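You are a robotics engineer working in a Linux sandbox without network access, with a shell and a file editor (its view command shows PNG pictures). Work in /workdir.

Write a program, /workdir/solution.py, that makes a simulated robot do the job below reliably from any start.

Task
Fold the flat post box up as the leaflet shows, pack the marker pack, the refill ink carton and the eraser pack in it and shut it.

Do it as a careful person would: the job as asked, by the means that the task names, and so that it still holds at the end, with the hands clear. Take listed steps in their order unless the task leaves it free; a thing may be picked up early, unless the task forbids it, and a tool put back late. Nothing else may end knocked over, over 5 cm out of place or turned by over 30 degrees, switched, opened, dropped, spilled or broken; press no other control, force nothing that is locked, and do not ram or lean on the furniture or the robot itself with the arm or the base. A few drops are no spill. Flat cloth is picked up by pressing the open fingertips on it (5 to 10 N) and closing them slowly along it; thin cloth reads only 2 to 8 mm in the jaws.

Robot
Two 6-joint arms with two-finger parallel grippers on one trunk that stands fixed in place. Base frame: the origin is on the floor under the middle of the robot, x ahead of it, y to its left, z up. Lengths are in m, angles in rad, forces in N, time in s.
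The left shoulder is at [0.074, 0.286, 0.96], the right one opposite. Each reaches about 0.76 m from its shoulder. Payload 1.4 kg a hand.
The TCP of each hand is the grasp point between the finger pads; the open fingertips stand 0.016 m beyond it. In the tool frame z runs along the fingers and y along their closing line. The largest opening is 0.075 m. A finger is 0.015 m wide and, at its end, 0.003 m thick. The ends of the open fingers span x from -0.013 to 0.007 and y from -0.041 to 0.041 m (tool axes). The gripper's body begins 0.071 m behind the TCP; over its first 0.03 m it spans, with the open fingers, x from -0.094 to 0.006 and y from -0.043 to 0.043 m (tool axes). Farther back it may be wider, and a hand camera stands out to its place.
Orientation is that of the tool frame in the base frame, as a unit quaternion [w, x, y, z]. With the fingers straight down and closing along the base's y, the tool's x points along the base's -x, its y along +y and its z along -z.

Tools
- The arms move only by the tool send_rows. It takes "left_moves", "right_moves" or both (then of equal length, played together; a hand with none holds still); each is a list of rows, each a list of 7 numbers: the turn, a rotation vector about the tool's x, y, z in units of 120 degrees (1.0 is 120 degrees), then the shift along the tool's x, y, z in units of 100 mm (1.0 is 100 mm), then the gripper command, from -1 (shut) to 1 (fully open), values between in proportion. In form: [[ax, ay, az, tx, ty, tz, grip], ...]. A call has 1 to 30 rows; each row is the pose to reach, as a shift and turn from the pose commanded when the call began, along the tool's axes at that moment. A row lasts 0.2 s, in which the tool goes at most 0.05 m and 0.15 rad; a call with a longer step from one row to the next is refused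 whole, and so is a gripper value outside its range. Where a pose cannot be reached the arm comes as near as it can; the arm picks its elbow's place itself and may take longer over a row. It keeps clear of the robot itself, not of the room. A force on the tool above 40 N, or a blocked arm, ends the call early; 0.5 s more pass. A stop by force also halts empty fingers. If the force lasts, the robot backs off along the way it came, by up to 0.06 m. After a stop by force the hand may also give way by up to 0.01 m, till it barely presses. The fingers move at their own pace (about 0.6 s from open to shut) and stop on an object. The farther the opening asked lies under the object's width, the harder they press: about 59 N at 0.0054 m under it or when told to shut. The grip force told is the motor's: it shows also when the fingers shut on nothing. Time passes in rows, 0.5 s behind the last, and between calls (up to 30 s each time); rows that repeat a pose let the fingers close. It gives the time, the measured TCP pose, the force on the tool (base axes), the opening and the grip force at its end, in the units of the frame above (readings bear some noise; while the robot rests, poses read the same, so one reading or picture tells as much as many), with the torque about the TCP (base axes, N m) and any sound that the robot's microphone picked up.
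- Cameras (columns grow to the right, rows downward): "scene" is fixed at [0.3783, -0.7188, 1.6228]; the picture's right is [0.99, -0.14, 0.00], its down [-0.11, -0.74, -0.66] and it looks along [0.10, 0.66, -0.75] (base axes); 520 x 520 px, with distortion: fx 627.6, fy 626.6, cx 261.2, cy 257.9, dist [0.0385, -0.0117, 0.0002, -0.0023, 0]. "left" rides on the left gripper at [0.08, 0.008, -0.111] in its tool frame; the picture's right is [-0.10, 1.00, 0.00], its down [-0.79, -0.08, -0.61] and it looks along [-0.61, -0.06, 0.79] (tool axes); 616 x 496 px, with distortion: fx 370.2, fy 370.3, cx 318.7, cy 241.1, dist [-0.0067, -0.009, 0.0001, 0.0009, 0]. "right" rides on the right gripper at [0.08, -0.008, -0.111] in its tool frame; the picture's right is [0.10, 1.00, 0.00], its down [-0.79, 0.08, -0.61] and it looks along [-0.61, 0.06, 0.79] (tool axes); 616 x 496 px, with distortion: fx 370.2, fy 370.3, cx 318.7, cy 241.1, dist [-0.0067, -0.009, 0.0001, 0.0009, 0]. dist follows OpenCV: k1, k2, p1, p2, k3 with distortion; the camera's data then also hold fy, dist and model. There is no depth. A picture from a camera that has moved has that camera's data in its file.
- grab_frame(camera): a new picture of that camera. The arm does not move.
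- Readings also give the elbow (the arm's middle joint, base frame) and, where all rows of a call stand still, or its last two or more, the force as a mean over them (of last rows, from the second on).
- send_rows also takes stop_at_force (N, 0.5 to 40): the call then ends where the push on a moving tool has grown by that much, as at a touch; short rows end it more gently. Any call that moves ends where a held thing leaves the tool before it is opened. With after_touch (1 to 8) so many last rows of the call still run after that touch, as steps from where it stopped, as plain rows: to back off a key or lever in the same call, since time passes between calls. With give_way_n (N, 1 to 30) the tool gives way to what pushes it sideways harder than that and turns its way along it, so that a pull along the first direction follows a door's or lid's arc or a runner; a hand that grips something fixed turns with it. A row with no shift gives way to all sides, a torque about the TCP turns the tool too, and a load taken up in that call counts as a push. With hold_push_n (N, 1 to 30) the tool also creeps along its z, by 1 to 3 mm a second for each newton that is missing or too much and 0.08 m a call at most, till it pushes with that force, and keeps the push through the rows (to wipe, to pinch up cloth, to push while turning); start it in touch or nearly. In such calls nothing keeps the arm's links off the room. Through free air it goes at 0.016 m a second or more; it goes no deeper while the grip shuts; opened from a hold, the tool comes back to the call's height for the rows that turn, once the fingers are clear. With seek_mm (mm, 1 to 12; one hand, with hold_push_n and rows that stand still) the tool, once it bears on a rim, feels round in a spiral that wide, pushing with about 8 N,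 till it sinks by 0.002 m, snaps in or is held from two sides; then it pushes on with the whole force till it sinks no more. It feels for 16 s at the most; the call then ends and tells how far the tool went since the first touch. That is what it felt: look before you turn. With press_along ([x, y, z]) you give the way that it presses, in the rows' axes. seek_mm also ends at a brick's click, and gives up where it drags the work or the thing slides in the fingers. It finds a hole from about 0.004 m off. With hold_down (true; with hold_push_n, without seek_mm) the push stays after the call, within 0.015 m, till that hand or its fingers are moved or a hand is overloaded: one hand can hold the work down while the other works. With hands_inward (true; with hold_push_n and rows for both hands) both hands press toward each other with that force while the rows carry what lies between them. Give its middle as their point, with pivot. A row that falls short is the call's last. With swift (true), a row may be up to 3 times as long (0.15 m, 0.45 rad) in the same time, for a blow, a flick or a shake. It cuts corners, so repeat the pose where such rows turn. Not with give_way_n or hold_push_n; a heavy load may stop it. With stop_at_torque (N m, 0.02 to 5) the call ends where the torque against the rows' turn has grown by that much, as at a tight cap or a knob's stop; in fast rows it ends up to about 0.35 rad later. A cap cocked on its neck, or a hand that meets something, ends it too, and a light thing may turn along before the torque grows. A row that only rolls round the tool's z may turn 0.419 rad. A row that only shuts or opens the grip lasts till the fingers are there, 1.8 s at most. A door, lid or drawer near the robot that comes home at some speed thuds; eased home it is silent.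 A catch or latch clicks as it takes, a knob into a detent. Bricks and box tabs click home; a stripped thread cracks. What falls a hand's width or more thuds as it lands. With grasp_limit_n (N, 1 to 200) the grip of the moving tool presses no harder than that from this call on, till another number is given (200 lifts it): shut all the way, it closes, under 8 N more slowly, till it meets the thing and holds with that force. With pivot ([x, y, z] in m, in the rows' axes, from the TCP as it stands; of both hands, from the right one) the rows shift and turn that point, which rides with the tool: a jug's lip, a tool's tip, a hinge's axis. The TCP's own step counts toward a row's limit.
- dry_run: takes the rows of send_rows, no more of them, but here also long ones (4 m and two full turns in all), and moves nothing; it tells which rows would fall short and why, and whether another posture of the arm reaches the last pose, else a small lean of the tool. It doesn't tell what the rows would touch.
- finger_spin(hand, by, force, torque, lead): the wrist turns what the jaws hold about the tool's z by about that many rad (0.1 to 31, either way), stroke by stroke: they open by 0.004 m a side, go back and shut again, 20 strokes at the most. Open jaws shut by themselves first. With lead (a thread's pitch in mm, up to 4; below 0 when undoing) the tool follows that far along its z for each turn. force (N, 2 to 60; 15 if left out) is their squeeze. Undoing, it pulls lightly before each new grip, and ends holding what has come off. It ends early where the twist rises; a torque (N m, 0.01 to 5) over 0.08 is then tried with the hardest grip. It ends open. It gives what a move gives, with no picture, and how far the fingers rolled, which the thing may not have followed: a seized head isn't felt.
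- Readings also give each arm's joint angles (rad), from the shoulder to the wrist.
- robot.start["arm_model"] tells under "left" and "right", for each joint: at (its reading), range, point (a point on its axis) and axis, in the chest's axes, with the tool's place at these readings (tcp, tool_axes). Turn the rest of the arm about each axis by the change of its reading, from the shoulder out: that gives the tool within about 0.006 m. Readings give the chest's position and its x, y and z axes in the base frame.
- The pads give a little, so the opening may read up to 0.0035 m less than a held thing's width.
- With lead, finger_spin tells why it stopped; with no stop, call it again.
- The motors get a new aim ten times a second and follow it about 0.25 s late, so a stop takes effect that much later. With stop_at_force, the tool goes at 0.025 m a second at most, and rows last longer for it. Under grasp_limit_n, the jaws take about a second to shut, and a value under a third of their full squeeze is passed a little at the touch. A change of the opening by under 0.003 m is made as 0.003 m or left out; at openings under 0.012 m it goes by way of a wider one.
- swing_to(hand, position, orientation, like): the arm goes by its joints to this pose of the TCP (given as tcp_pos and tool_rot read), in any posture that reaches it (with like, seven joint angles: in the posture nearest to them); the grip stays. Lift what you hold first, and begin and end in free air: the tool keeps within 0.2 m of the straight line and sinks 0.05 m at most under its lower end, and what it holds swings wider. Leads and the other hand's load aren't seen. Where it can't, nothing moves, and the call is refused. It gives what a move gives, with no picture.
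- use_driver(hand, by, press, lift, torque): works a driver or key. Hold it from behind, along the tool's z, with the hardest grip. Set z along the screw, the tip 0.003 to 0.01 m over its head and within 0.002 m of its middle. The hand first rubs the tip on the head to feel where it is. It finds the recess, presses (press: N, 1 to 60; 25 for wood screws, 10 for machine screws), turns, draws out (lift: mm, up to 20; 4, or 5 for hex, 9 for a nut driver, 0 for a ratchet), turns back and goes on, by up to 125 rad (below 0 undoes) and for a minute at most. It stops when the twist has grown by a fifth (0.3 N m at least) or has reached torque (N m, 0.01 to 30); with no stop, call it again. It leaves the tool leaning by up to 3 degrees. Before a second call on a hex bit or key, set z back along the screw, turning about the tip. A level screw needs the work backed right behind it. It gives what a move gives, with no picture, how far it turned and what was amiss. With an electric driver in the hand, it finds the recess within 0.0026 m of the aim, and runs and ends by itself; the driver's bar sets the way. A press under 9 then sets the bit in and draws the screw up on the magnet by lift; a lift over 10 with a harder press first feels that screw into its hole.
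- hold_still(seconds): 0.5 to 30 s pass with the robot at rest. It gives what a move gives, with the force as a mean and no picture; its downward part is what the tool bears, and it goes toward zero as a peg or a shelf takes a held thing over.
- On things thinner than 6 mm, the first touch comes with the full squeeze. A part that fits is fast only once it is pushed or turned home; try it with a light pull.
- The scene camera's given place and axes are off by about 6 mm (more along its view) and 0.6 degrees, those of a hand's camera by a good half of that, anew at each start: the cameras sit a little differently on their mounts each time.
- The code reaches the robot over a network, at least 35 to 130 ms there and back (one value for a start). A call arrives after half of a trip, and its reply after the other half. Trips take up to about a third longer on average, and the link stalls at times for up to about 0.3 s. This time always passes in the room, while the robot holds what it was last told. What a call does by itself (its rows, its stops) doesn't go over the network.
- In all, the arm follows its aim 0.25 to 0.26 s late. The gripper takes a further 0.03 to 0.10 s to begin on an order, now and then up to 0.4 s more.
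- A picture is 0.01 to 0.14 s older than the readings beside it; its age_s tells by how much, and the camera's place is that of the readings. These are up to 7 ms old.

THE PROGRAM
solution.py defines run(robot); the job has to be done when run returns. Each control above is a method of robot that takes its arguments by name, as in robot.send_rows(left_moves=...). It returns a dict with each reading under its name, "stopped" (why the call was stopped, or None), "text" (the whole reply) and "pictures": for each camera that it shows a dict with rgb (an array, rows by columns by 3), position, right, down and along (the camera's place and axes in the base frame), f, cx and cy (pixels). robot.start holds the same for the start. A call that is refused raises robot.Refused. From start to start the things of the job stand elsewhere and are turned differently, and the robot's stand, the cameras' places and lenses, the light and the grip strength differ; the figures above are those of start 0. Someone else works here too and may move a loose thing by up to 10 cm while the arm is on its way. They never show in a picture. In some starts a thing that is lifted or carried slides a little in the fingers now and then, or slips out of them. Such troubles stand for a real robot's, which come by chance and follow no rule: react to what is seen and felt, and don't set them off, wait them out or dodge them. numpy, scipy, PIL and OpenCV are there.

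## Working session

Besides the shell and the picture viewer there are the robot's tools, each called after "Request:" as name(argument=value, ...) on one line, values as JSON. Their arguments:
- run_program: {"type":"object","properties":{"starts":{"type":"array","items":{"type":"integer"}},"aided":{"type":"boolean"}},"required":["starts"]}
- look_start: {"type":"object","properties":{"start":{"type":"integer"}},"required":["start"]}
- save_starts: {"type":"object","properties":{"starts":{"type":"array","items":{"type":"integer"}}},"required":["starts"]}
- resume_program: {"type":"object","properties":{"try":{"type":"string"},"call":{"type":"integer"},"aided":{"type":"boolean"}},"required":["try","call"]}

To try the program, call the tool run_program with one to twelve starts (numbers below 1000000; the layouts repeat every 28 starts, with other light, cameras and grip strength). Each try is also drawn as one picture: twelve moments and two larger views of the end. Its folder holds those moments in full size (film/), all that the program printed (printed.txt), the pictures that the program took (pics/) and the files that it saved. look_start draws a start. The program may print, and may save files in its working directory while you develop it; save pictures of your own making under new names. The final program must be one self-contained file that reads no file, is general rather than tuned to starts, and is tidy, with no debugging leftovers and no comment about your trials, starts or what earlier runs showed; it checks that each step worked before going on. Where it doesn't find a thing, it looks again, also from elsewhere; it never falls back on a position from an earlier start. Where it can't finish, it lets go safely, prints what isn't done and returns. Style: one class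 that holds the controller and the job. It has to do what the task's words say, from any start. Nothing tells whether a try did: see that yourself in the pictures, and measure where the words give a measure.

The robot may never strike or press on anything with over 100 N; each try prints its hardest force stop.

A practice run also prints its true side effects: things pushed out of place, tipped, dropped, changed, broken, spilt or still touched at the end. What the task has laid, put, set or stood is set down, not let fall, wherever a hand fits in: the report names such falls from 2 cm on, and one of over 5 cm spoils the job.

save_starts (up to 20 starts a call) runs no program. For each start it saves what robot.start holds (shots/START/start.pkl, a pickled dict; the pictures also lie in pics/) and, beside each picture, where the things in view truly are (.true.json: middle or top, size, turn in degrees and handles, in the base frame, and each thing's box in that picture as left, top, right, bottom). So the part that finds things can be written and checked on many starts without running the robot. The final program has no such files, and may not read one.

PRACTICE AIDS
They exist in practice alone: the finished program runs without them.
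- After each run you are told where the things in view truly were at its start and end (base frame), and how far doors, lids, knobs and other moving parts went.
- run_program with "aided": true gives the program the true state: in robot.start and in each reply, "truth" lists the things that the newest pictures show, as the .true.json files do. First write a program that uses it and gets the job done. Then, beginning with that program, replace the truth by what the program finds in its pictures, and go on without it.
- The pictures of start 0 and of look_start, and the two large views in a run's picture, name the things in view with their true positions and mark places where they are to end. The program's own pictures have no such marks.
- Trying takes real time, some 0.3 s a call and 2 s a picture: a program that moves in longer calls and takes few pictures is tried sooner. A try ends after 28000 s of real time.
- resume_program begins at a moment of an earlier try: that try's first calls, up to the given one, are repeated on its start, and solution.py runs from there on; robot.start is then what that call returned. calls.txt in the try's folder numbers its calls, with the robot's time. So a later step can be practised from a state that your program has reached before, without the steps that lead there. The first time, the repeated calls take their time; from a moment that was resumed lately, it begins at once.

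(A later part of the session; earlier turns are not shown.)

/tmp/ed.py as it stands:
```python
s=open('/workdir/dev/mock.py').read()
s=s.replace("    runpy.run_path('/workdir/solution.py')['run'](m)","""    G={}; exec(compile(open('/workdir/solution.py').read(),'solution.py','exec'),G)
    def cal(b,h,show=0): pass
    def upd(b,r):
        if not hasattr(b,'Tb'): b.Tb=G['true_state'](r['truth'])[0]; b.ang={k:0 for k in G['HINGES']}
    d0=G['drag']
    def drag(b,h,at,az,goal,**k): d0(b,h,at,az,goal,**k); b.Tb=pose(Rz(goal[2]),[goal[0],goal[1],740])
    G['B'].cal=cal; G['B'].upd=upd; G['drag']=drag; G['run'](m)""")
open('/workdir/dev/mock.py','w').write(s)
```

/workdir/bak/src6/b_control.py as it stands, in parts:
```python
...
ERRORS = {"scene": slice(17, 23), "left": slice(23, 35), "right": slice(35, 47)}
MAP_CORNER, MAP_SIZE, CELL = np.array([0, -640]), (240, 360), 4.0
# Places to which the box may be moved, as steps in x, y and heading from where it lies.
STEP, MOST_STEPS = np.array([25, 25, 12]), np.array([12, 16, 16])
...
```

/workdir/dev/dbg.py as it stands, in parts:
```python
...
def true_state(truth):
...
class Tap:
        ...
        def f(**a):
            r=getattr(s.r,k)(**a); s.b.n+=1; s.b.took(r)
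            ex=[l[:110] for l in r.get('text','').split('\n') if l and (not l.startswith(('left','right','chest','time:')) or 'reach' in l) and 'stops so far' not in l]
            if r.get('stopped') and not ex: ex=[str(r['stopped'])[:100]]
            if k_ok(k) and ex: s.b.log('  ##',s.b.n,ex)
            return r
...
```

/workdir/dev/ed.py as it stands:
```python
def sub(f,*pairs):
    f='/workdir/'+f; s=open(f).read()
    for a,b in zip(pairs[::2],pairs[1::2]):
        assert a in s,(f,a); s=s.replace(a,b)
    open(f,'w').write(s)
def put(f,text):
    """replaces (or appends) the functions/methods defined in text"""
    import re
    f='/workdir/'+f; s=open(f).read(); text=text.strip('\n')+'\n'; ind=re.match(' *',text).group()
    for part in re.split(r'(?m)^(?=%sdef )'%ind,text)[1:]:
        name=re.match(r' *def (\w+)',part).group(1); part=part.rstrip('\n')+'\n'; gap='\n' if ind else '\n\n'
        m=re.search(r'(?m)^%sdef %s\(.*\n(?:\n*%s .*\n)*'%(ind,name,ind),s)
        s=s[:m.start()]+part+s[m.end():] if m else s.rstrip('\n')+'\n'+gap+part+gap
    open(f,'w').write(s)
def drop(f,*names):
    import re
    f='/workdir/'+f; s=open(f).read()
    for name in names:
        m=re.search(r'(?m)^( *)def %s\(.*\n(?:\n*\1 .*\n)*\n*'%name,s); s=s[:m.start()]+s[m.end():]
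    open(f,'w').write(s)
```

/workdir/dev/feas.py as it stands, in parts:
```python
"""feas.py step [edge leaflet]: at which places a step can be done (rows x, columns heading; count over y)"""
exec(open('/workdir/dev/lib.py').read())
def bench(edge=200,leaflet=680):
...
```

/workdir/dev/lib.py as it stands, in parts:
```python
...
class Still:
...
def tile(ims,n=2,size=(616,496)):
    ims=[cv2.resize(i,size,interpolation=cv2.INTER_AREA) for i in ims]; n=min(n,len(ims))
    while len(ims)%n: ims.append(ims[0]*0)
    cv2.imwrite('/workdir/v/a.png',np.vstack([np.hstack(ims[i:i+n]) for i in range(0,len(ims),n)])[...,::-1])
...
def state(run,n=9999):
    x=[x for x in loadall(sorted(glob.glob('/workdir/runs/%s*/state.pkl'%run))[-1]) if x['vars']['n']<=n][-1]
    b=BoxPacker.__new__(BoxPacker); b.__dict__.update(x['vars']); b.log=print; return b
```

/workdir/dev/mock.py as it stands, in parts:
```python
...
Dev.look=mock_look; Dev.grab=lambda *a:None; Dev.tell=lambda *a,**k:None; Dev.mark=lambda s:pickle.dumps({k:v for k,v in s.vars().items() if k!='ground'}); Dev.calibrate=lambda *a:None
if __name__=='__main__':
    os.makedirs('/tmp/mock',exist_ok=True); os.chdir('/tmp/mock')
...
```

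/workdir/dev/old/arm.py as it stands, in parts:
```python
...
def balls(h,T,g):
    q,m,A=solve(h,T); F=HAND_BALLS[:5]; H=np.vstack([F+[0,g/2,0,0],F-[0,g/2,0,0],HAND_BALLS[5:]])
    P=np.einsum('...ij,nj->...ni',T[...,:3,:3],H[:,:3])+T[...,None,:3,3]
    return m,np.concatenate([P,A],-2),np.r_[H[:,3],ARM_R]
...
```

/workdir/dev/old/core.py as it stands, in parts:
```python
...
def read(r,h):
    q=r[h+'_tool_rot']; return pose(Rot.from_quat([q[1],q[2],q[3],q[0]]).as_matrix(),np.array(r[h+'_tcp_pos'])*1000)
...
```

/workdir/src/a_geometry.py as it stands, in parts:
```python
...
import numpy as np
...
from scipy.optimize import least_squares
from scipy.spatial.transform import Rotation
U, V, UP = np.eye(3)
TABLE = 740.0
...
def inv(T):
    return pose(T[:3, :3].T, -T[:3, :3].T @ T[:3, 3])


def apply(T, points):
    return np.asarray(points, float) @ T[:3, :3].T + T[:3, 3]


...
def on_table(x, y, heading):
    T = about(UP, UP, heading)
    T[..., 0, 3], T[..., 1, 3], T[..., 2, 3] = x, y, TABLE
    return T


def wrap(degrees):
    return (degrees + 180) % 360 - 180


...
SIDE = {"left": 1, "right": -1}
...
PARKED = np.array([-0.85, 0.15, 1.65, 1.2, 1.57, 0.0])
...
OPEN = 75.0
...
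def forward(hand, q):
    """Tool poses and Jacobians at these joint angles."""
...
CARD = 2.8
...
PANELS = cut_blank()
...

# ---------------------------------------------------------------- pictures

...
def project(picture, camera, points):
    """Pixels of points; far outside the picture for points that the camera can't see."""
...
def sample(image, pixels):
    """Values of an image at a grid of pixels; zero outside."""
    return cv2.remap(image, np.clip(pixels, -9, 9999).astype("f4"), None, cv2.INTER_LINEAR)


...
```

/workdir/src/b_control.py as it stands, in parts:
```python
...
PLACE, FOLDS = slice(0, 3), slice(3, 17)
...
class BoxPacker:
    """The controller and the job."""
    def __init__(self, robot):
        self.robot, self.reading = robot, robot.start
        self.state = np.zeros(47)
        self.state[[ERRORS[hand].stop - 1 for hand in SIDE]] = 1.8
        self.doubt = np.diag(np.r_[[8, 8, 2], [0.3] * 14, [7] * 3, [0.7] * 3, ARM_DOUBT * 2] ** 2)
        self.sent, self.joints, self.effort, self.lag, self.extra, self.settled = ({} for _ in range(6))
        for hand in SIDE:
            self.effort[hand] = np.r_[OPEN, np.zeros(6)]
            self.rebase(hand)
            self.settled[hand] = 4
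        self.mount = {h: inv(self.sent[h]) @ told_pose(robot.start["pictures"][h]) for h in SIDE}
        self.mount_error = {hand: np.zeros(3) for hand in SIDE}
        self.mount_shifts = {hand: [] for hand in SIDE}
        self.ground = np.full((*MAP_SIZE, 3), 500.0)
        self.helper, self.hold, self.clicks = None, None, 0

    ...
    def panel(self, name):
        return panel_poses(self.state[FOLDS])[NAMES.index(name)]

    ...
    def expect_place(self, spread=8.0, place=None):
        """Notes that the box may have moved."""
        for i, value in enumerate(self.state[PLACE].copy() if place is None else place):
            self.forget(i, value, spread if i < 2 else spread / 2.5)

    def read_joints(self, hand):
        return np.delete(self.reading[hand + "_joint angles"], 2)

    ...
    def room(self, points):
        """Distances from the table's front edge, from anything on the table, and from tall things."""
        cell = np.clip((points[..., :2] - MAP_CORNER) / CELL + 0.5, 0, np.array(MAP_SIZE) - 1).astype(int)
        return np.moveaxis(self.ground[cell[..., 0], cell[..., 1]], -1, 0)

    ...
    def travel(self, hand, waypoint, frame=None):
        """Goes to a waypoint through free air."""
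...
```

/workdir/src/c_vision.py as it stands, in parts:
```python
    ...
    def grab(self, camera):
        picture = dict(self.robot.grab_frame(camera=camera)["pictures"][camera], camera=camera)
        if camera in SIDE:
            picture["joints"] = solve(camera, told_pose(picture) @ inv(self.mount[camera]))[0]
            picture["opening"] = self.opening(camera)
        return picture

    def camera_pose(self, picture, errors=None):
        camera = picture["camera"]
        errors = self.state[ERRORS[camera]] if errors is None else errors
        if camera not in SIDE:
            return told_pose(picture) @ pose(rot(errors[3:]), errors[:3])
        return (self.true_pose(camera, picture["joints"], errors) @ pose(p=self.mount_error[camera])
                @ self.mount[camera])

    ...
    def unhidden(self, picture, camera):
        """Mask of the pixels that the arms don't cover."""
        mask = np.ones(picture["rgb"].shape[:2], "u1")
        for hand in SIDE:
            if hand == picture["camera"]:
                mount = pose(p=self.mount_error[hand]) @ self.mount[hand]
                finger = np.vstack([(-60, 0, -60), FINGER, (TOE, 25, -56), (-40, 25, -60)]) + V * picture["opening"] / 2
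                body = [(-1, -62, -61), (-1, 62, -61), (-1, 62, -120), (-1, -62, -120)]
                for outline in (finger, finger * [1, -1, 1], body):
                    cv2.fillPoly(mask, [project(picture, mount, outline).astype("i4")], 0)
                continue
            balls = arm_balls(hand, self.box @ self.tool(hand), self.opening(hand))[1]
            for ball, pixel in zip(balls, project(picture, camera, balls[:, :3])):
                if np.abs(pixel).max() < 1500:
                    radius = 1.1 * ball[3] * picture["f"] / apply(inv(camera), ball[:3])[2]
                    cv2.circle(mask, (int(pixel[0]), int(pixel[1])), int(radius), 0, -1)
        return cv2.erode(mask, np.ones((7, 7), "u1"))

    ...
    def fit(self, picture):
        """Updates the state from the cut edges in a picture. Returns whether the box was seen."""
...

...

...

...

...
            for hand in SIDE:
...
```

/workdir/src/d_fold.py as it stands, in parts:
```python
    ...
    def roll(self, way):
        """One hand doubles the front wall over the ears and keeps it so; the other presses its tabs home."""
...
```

```bash
cd /workdir && cat > src/a_hunt.py <<'E'


# ---------------------------------------------------------------- the table seen from above

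MAP_CORNER, MAP_SIZE, CELL = np.array([0, -680]), (240, 370), 4.0
MAP = np.dstack([*(np.indices(MAP_SIZE).T * CELL + MAP_CORNER).T, np.full(MAP_SIZE, TABLE)])
TRAY = (260, 200, 9)
GOODS = {"marker pack": (142, 42, 18), "refill ink carton": (72, 26, 22), "eraser pack": (66, 34, 17)}
HUES = dict(zip(GOODS, (227, 358, 142)))


def rectangle(length, width, *_):
    return np.array([(1, 1), (-1, 1), (-1, -1), (1, -1)]) * (length, width) / 2


def stamp(outlines, place, corner=MAP_CORNER, size=MAP_SIZE):
    """The cells that these outlines cover at that place."""
    cells = np.zeros(size, "u1")
    for outline in outlines:
        points = apply(on_table(*place), np.pad(outline, ((0, 0), (0, 1))))[:, :2]
        cv2.fillPoly(cells, [np.rint((points - corner)[:, ::-1] / CELL * 16).astype("i4")], 1, shift=4)
    return cells


def best_place(evidence, outlines, headings):
    """Where a flat shape stands out most from what is round it."""
    found = []
    for heading in headings:
        shape = stamp(outlines, (0, 0, heading), -80 * CELL, (161, 161))
        ring = cv2.dilate(shape, np.ones((9, 9), "u1")) - shape
        score = cv2.filter2D(evidence.astype("f4"), -1, shape / shape.sum() - ring / ring.sum(), borderType=cv2.BORDER_CONSTANT)
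        found.append((score.max(), *MAP[np.unravel_index(score.argmax(), MAP_SIZE)][:2], heading))
    return np.array(max(found)[1:])


def distance_from(cells):
    return distance_transform_edt(~cells) * CELL if cells.any() else np.full(MAP_SIZE, 500.0)
E
python - <<'E'
exec(open('/workdir/dev/ed.py').read())
sub('src/b_control.py','MAP_CORNER, MAP_SIZE, CELL = np.array([0, -640]), (240, 360), 4.0\n','')
sub('src/a_geometry.py','from scipy.optimize','from scipy.ndimage import binary_opening, distance_transform_edt, label\nfrom scipy.optimize')
put('src/c_vision.py','''
    def top_view(self, pictures):
        """Colours of the map's cells, each from the picture in which the arms are farthest from it,
        and whether they are seen at all."""
        views, rooms = [], []
        for picture, mask in pictures:
            pixels = project(picture, self.camera_pose(picture), MAP)
            views.append(sample(cv2.GaussianBlur(picture["rgb"].astype("f4"), (0, 0), 1.0), pixels))
            rooms.append(sample(np.pad(distance_transform_edt(mask)[2:-2, 2:-2], 2).astype("f4"), pixels))
        return np.choose(np.argmax(rooms, 0)[..., None], views), np.max(rooms, 0) > 1

    def find_blank(self, view, seen):
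        """The blank is warm in colour like the table, but less red."""
        r, g, b = cv2.split(view)
        warm, green = seen & (r > 1.08 * b + 4), (g - r) / (g + r + 10)
        wood = np.percentile(green[warm], 35)
        evidence = warm * np.clip((green - wood) / 0.06, 0, 1)
        self.expect_place(6, best_place(evidence, [panel[3] for panel in PANELS.values()], range(-180, 180, 4)))

    def map_table(self, view, seen):
        """Finds the table's front edge and the tray; whatever else is not bare wood may be tall."""
        r, g, b = cv2.split(view)
        blank = stamp([panel[3] for panel in PANELS.values()], self.state[PLACE]) > 0
        warmth = (r - b) / (r + b + 10)
        bare = (warmth > np.median(warmth[blank & seen]) - 0.1) & (r > 0.35 * np.median(r[blank & seen])) | blank
        nearest = distance_transform_edt(~seen, return_distances=False, return_indices=True)
        parts = label(binary_opening(bare[tuple(nearest)], iterations=2))[0]
        bare = parts == np.median(parts[blank])
        edge = MAP[..., 0] - MAP[np.argmax((bare & seen).sum(1) > 0.6 * seen.sum(1) + 10), 0, 0]
        self.tray = best_place(np.where(seen, ~bare & (edge > 0) & (g > r), 0.3) - 0.7 * ~bare, [rectangle(*TRAY)], range(0, 180, 5))
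        tray = distance_from(stamp([rectangle(*TRAY)], self.tray) > 0)
        tall = distance_from(binary_opening(~bare & (edge > 40) & (tray > 40), iterations=5))
        self.ground = np.dstack([edge, np.minimum(tray, tall), tall])

    def survey(self):
        """Looks at the table with the arms in two postures, and finds the blank and the free room."""
        pictures = []
        for swing in (0.3, PARKED[0]):
            for hand in SIDE:
                self.travel(hand, (forward(hand, np.r_[swing, PARKED[1:]])[0], [OPEN]), np.eye(4))
            picture = self.grab("scene")
            pictures.append((picture, self.unhidden(picture, self.camera_pose(picture))))
        self.find_blank(*self.top_view(pictures))
        if not self.fit(picture):
            return False
        self.map_table(*self.top_view(pictures))
        return True
''')
E
cat > dev/t_map.py <<'E'
exec(open('/workdir/dev/lib.py').read())
def truths(n):
    T={}
    for c in ('scene','left','right'):
        for t in json.load(open(f'/workdir/shots/{n}/pics/000_{c}.true.json'))['things']: T[t['name']]=t
    return T
def mapview(b,view):
    im=view.astype('u1').copy(); g=b.ground
    im[(g[...,1]>0)&(g[...,1]<7)]=(0,255,0); im[(g[...,2]>0)&(g[...,2]<7)]=(255,0,255); im[np.abs(g[...,0])<3]=(0,255,255)
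    return im[::-1,::-1].copy()
if __name__=='__main__' and sys.argv[0].endswith('t_map.py'):
  ims=[]
  for n in range(28):
    b=BoxPacker(Still(n)); p=dict(b.reading['pictures']['scene'],camera='scene'); P=[(p,b.unhidden(p,b.camera_pose(p)))]; t=time.time()
    b.find_blank(*b.top_view(P)); ok=b.fit(p); b.map_table(*b.top_view(P)); e=b.state[PLACE]-true_state(truths(n).values())[0]; e[2]=wrap(e[2])
    print(n,'%.2f'%b.match,e.round().astype(int),end='; ')
    v,s=b.top_view(P); im=mapview(b,v*(0.3+0.7*s[...,None])); cv2.putText(im,str(n),(5,20),0,.7,(255,255,0),2); ims.append(im)
  print(time.time()-t); tile(ims,5,(278,180))
E
python dev/t_map.py
```

```text
0 0.87 [ -1 -16   0]; 1 0.86 [3 0 0]; 2 0.75 [ 7 -2  0]; 3 0.87 [2 8 0]; 4 0.87 [-6 -9  0]; 5 0.85 [-4  3  1]; 6 0.86 [ 5 -3  1]; 7 0.78 [27 16  0]; 8 0.86 [-4  3  0]; 9 0.24 [109 -14 163]; 10 0.82 [ 6 -8  0]; 11 0.87 [ -1 -10  -1]; 12 0.83 [-2 10  0]; 13 0.87 [-2 -2  0]; 14 0.85 [14 -7  0]; 15 0.76 [-6  0 -1]; 16 0.85 [-13  15   1]; 17 0.86 [0 0 0]; 18 0.86 [-3  1  0]; 19 0.87 [-5  3  0]; 20 0.87 [  3 -11   0]; 21 0.85 [0 4 0]; 22 0.86 [13  0  0]; 23 0.80 [ -1 -12   0]; 24 0.85 [4 0 0]; 25 0.86 [-3 -1  0]; 26 0.73 [  9 -14   0]; 27 0.87 [ 3 -8  0]; 1.4369306564331055
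```

View /workdir/v/a.png

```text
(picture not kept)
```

```bash
cd /workdir && python - <<'E'
exec(open('/workdir/dev/ed.py').read())
put('src/a_hunt.py','''
def painted(rgb, name):
    """The pixels that have the colour of one of the goods."""
    hue, purity, value = cv2.split(cv2.cvtColor(rgb.astype("f4"), cv2.COLOR_RGB2HSV))
    middle, reach = HUES[name]
    return (np.abs(wrap(hue - middle)) < reach) & (purity > 0.5) & (value > 25)
''')
sub('src/a_hunt.py','(227, 358, 142)','((228, 16), (356, 14), (138, 28))')
sub('src/c_vision.py','''            for ball, pixel in zip(''','''            balls = np.vstack([balls, np.linspace(balls[-2], 2 * balls[-1] - balls[-2], 7)])  # down the upper arm
            for ball, pixel in zip(''',
'np.pad(distance_transform_edt(mask)[2:-2, 2:-2], 2)','np.pad(distance_transform_edt(mask)[4:-4, 4:-4], 4)',
'np.max(rooms, 0) > 1','np.max(rooms, 0) > 9',
'''        self.tray = best_place(np.where(seen, ~bare & (edge > 0) & (g > r), 0.3) - 0.7 * ~bare, [rectangle(*TRAY)], range(0, 180, 5))
''','''        felt = ~bare & (edge > 0) & (g > 1.1 * r) & (g < np.median(g[blank & seen]))
        evidence = seen * (felt + 2 * sum(painted(view, name) for name in GOODS) - 0.5 * bare)
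        self.tray = best_place(evidence, [rectangle(*TRAY)], range(0, 180, 5))
''')
E
python dev/t_map.py | tail -c 100
```

```text
 0]; 24 0.85 [4 0 0]; 25 0.86 [-3  1  0]; 26 0.76 [ 9 -9 -1]; 27 0.87 [ 3 -8  0]; 1.463170051574707
```

View /workdir/v/a.png

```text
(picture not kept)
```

```bash
cd /workdir && cat > /tmp/o.py <<'E'
exec(open('/workdir/dev/t_map.py').read())
ims=[]
for n in range(28):
    T=[t for t in json.load(open(f'/workdir/shots/{n}/pics/000_right.true.json'))['things'] if t['name'] in GOODS and 'box' in t]
    if len(T)==3 and len(ims)<8:
        B=np.array([t['box'] for t in T]); c=(B[:,:2].min(0)+B[:,2:].max(0))/2
        ims.append(cv2.getRectSubPix(Still(n).start['pictures']['right']['rgb'],(220,180),tuple(c))); print(n,end=' ')
tile(ims,4,(330,270))
E
python /tmp/o.py
```

```text
2 3 4 5 6 7 8 9 
```

View /workdir/v/a.png

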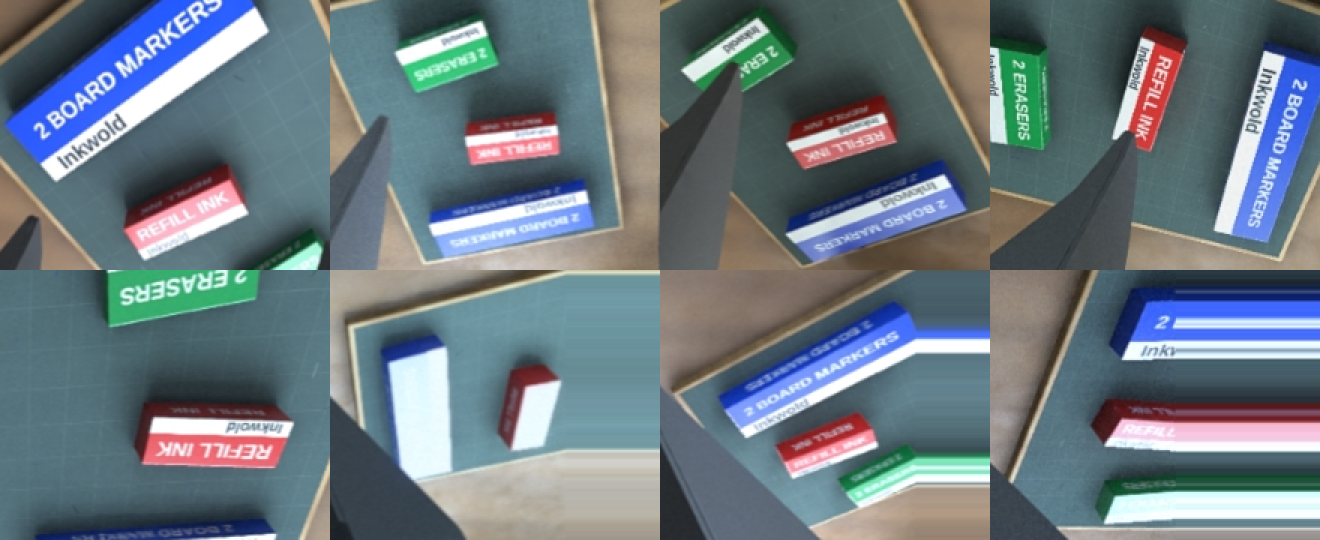

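```bash
cd /workdir && python - <<'E'
exec(open('/workdir/dev/ed.py').read())
sub('src/a_hunt.py','''HUES =''','''CORNERS = np.array(list(product((-0.5, 0.5), (-0.5, 0.5), (0, 1))))
FACES = [(0, 1, 3, 2), (4, 6, 7, 5), (0, 4, 5, 1), (2, 3, 7, 6), (0, 2, 6, 4), (1, 5, 7, 3)]
HUES =''')
put('src/a_hunt.py','''
def coverage(evidence, corners):
    """The sum of the evidence within the silhouettes of cuboids, and their areas (Green's theorem)."""
    starts = corners[:, FACES]
    sides = np.roll(starts, -1, 2) - starts
    pixels = starts[..., None, :] + sides[..., None, :] * (np.arange(0.5, 20) / 20)[:, None]
    inside = np.minimum(pixels - (0.5, 0), (evidence.shape[1] - 1, np.inf)).reshape(len(corners), -1, 2)
    sums = sample(np.cumsum(evidence, 1, "f4"), inside).reshape(pixels.shape[:-1])
    total, area = ((values.mean(-1) * sides[..., 1]).sum(-1) for values in (sums, pixels[..., 0]))
    return (total * (area > 0)).sum(1), np.maximum(area, 0).sum(1)
''')
put('src/c_vision.py','''
    def lying(self, places):
        """Frames under goods that lie at these places: on the tray, or else on the card or the table."""
        T = on_table(*np.transpose(places))
        on_tray = (np.abs(apply(inv(on_table(*self.tray)), T[..., :3, 3])) < np.array(TRAY) / 2 + 15).all(-1)
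        T[..., 2, 3] += TRAY[2] if on_tray.mean() > 0.5 else CARD
        return T

    def spot(self, name, picture):
        """Fits one of the goods to the pixels that have its colour or are white. Returns whether it was seen."""
        camera, rgb = self.camera_pose(picture), cv2.GaussianBlur(picture["rgb"].astype("f4"), (0, 0), 0.7)
        shown = self.unhidden(picture, camera)
        paint = (painted(rgb, name) * shown).astype("f4")
        edge, _, tall = self.room(MAP)
        heat = cv2.GaussianBlur(sample(paint, project(picture, camera, MAP + 18 * UP)) * (edge > 0) * (tall > 0), (0, 0), 5)
        if heat.max() < 0.07:
            return False
        place = np.r_[MAP[np.unravel_index(heat.argmax(), MAP_SIZE)][:2], 0]
        around = rgb[cv2.dilate(paint, np.ones((41, 41))) > cv2.dilate(paint, np.ones((9, 9)))]
        pale = rgb[..., 2] > np.maximum(min(1.35 * np.median(around[:, 2]), 235), 0.87 * rgb[..., 1])
        evidence = shown * np.select([paint > 0, pale], [1, 0.5], -0.5)
        for reach, turn, count in ((GOODS[name][0] / 4, 90, 19), (12, 15, 7), (6, 7, 7), (3, 3, 7), (1.5, 1.5, 7)):
            steps = np.linspace(-reach, reach, 7)
            places = place + np.array(list(product(steps, steps, np.linspace(-turn, turn, count))))
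            corners = np.einsum("nij,kj->nki", self.lying(places)[:, :3], np.c_[CORNERS * GOODS[name], np.ones(8)])
            total, area = coverage(evidence, project(picture, camera, corners))
            place = places[total.argmax()]
        if total.max() < 0.35 * area[total.argmax()]:
            return False
        self.goods[name] = place
        return True
''')
sub('src/b_control.py','self.helper, self.hold, self.clicks = None, None, 0','self.tray, self.goods = None, {}\n        self.helper, self.hold, self.clicks = None, None, 0')
E
cat > /tmp/o.py <<'E'
exec(open('/workdir/dev/t_map.py').read())
ims=[];st={'scene':[0,0],'right':[0,0]}
for n in range(28):
    b=BoxPacker(Still(n)); T=truths(n); b.tray=np.r_[np.array(T['refill ink carton']['centre'][:2])*1000,T['marker pack']['yaw']+90]
    for c in st:
        p=dict(b.reading['pictures'][c],camera=c)
        if c in SIDE: p.update(joints=b.read_joints(c),opening=75)
        im=p['rgb'].copy(); E=[]; px=[]
        for k in GOODS:
            t=time.time(); ok=b.spot(k,p); st[c][ok]+=1
            if ok:
                e=b.goods[k]-[*np.array(T[k]['centre'][:2])*1000,T[k]['yaw']]; e[2]=wrap(2*e[2])/2; E.append(e)
                q=project(p,b.camera_pose(p),apply(b.lying(b.goods[k]),CORNERS*GOODS[k])); px.append(q.mean(0)); cv2.polylines(im,[cv2.convexHull((q*16).astype('i4'))],1,(255,255,0),1,cv2.LINE_AA,4)
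        if len(E) and (np.ptp(E,axis=0)>[10,10,5]).any() or len(E) and np.abs(E).max()>(25 if c=='scene' else 60): print(n,c,np.round(E).astype(int).tolist())
        if c=='right' and px and len(ims)<15: ims.append(cv2.getRectSubPix(im,(260,210),tuple(np.mean(px,0))))
print(st,time.time()-t); tile(ims,5,(260,210))
E
python /tmp/o.py
```

```text
2 scene [[-41, 62, -15]]
{'scene': [46, 38], 'right': [42, 42]} 0.09399008750915527
```

View /workdir/v/a.png

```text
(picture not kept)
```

```bash
cd /workdir && cat > dev/t_goods.py <<'E'
exec(open('/workdir/dev/t_map.py').read())
def tracer(f,e,a):
    global L
    if f.f_code.co_name=='spot' and e=='return': L=dict(f.f_locals)
cnt=[0,0]
for n in range(28):
    b=BoxPacker(Still(n)); T=truths(n); b.tray=np.r_[np.array(T['refill ink carton']['centre'][:2])*1000,T['marker pack']['yaw']+90]
    for c in ('scene','right'):
        p=dict(b.reading['pictures'][c],camera=c)
        if c in SIDE: p.update(joints=b.read_joints(c),opening=75)
        m=b.unhidden(p,b.camera_pose(p)); B={t['name']:t.get('box') for t in json.load(open(f'/workdir/shots/{n}/pics/000_{c}.true.json'))['things']}
        for k in GOODS:
            x=B.get(k)
            if not x or min(x)<3 or x[2]>m.shape[1]-4 or x[3]>m.shape[0]-4 or m[x[1]:x[3],x[0]:x[2]].mean()<.9: continue
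            sys.setprofile(tracer); ok=b.spot(k,p); sys.setprofile(None); cnt[ok]+=1
            if not ok: print(n,c,k[0],'heat %.2f'%L['heat'].max(),'place' in L and ((L['place'][:2]-np.array(T[k]['centre'][:2])*1000).round(),round(L['total'].max()/L['area'][L['total'].argmax()],2)),'paint %.2f'%L['paint'][x[1]:x[3],x[0]:x[2]].mean())
print(cnt)
E
python dev/t_goods.py
```

```text
1 scene r heat 0.26 (array([ 6., -6.]), np.float64(0.18)) paint 0.21
3 right r heat 0.11 (array([0., 0.]), np.float64(0.2)) paint 0.13
4 right e heat 0.22 (array([-18.,   5.]), np.float64(0.32)) paint 0.21
7 right r heat 0.19 (array([-4.,  8.]), np.float64(0.31)) paint 0.11
13 right r heat 0.22 (array([ 16., -16.]), np.float64(0.3)) paint 0.17
16 scene e heat 0.16 (array([-9., 15.]), np.float64(0.25)) paint 0.17
16 right r heat 0.30 (array([ 16., -13.]), np.float64(0.31)) paint 0.17
17 scene r heat 0.12 (array([1., 0.]), np.float64(0.26)) paint 0.13
24 scene e heat 0.13 (array([13.,  5.]), np.float64(0.32)) paint 0.10
26 right e heat 0.21 (array([-8., 11.]), np.float64(0.26)) paint 0.12
[10, 50]
```

```bash
cd /workdir && python - <<'E'
exec(open('/workdir/dev/ed.py').read())
sub('src/a_hunt.py','(purity > 0.5) & (value > 25)','(purity * value > 12 + np.minimum(0.35 * value, 30))')
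sub('src/c_vision.py','evidence = shown * np.select([paint > 0, pale], [1, 0.5], -0.5)','evidence = shown * cv2.morphologyEx(np.select([paint > 0, pale], [1, 0.6], -0.5), cv2.MORPH_CLOSE, np.ones((3, 3)))')
E
python dev/t_goods.py
```

```text
[0, 60]
```

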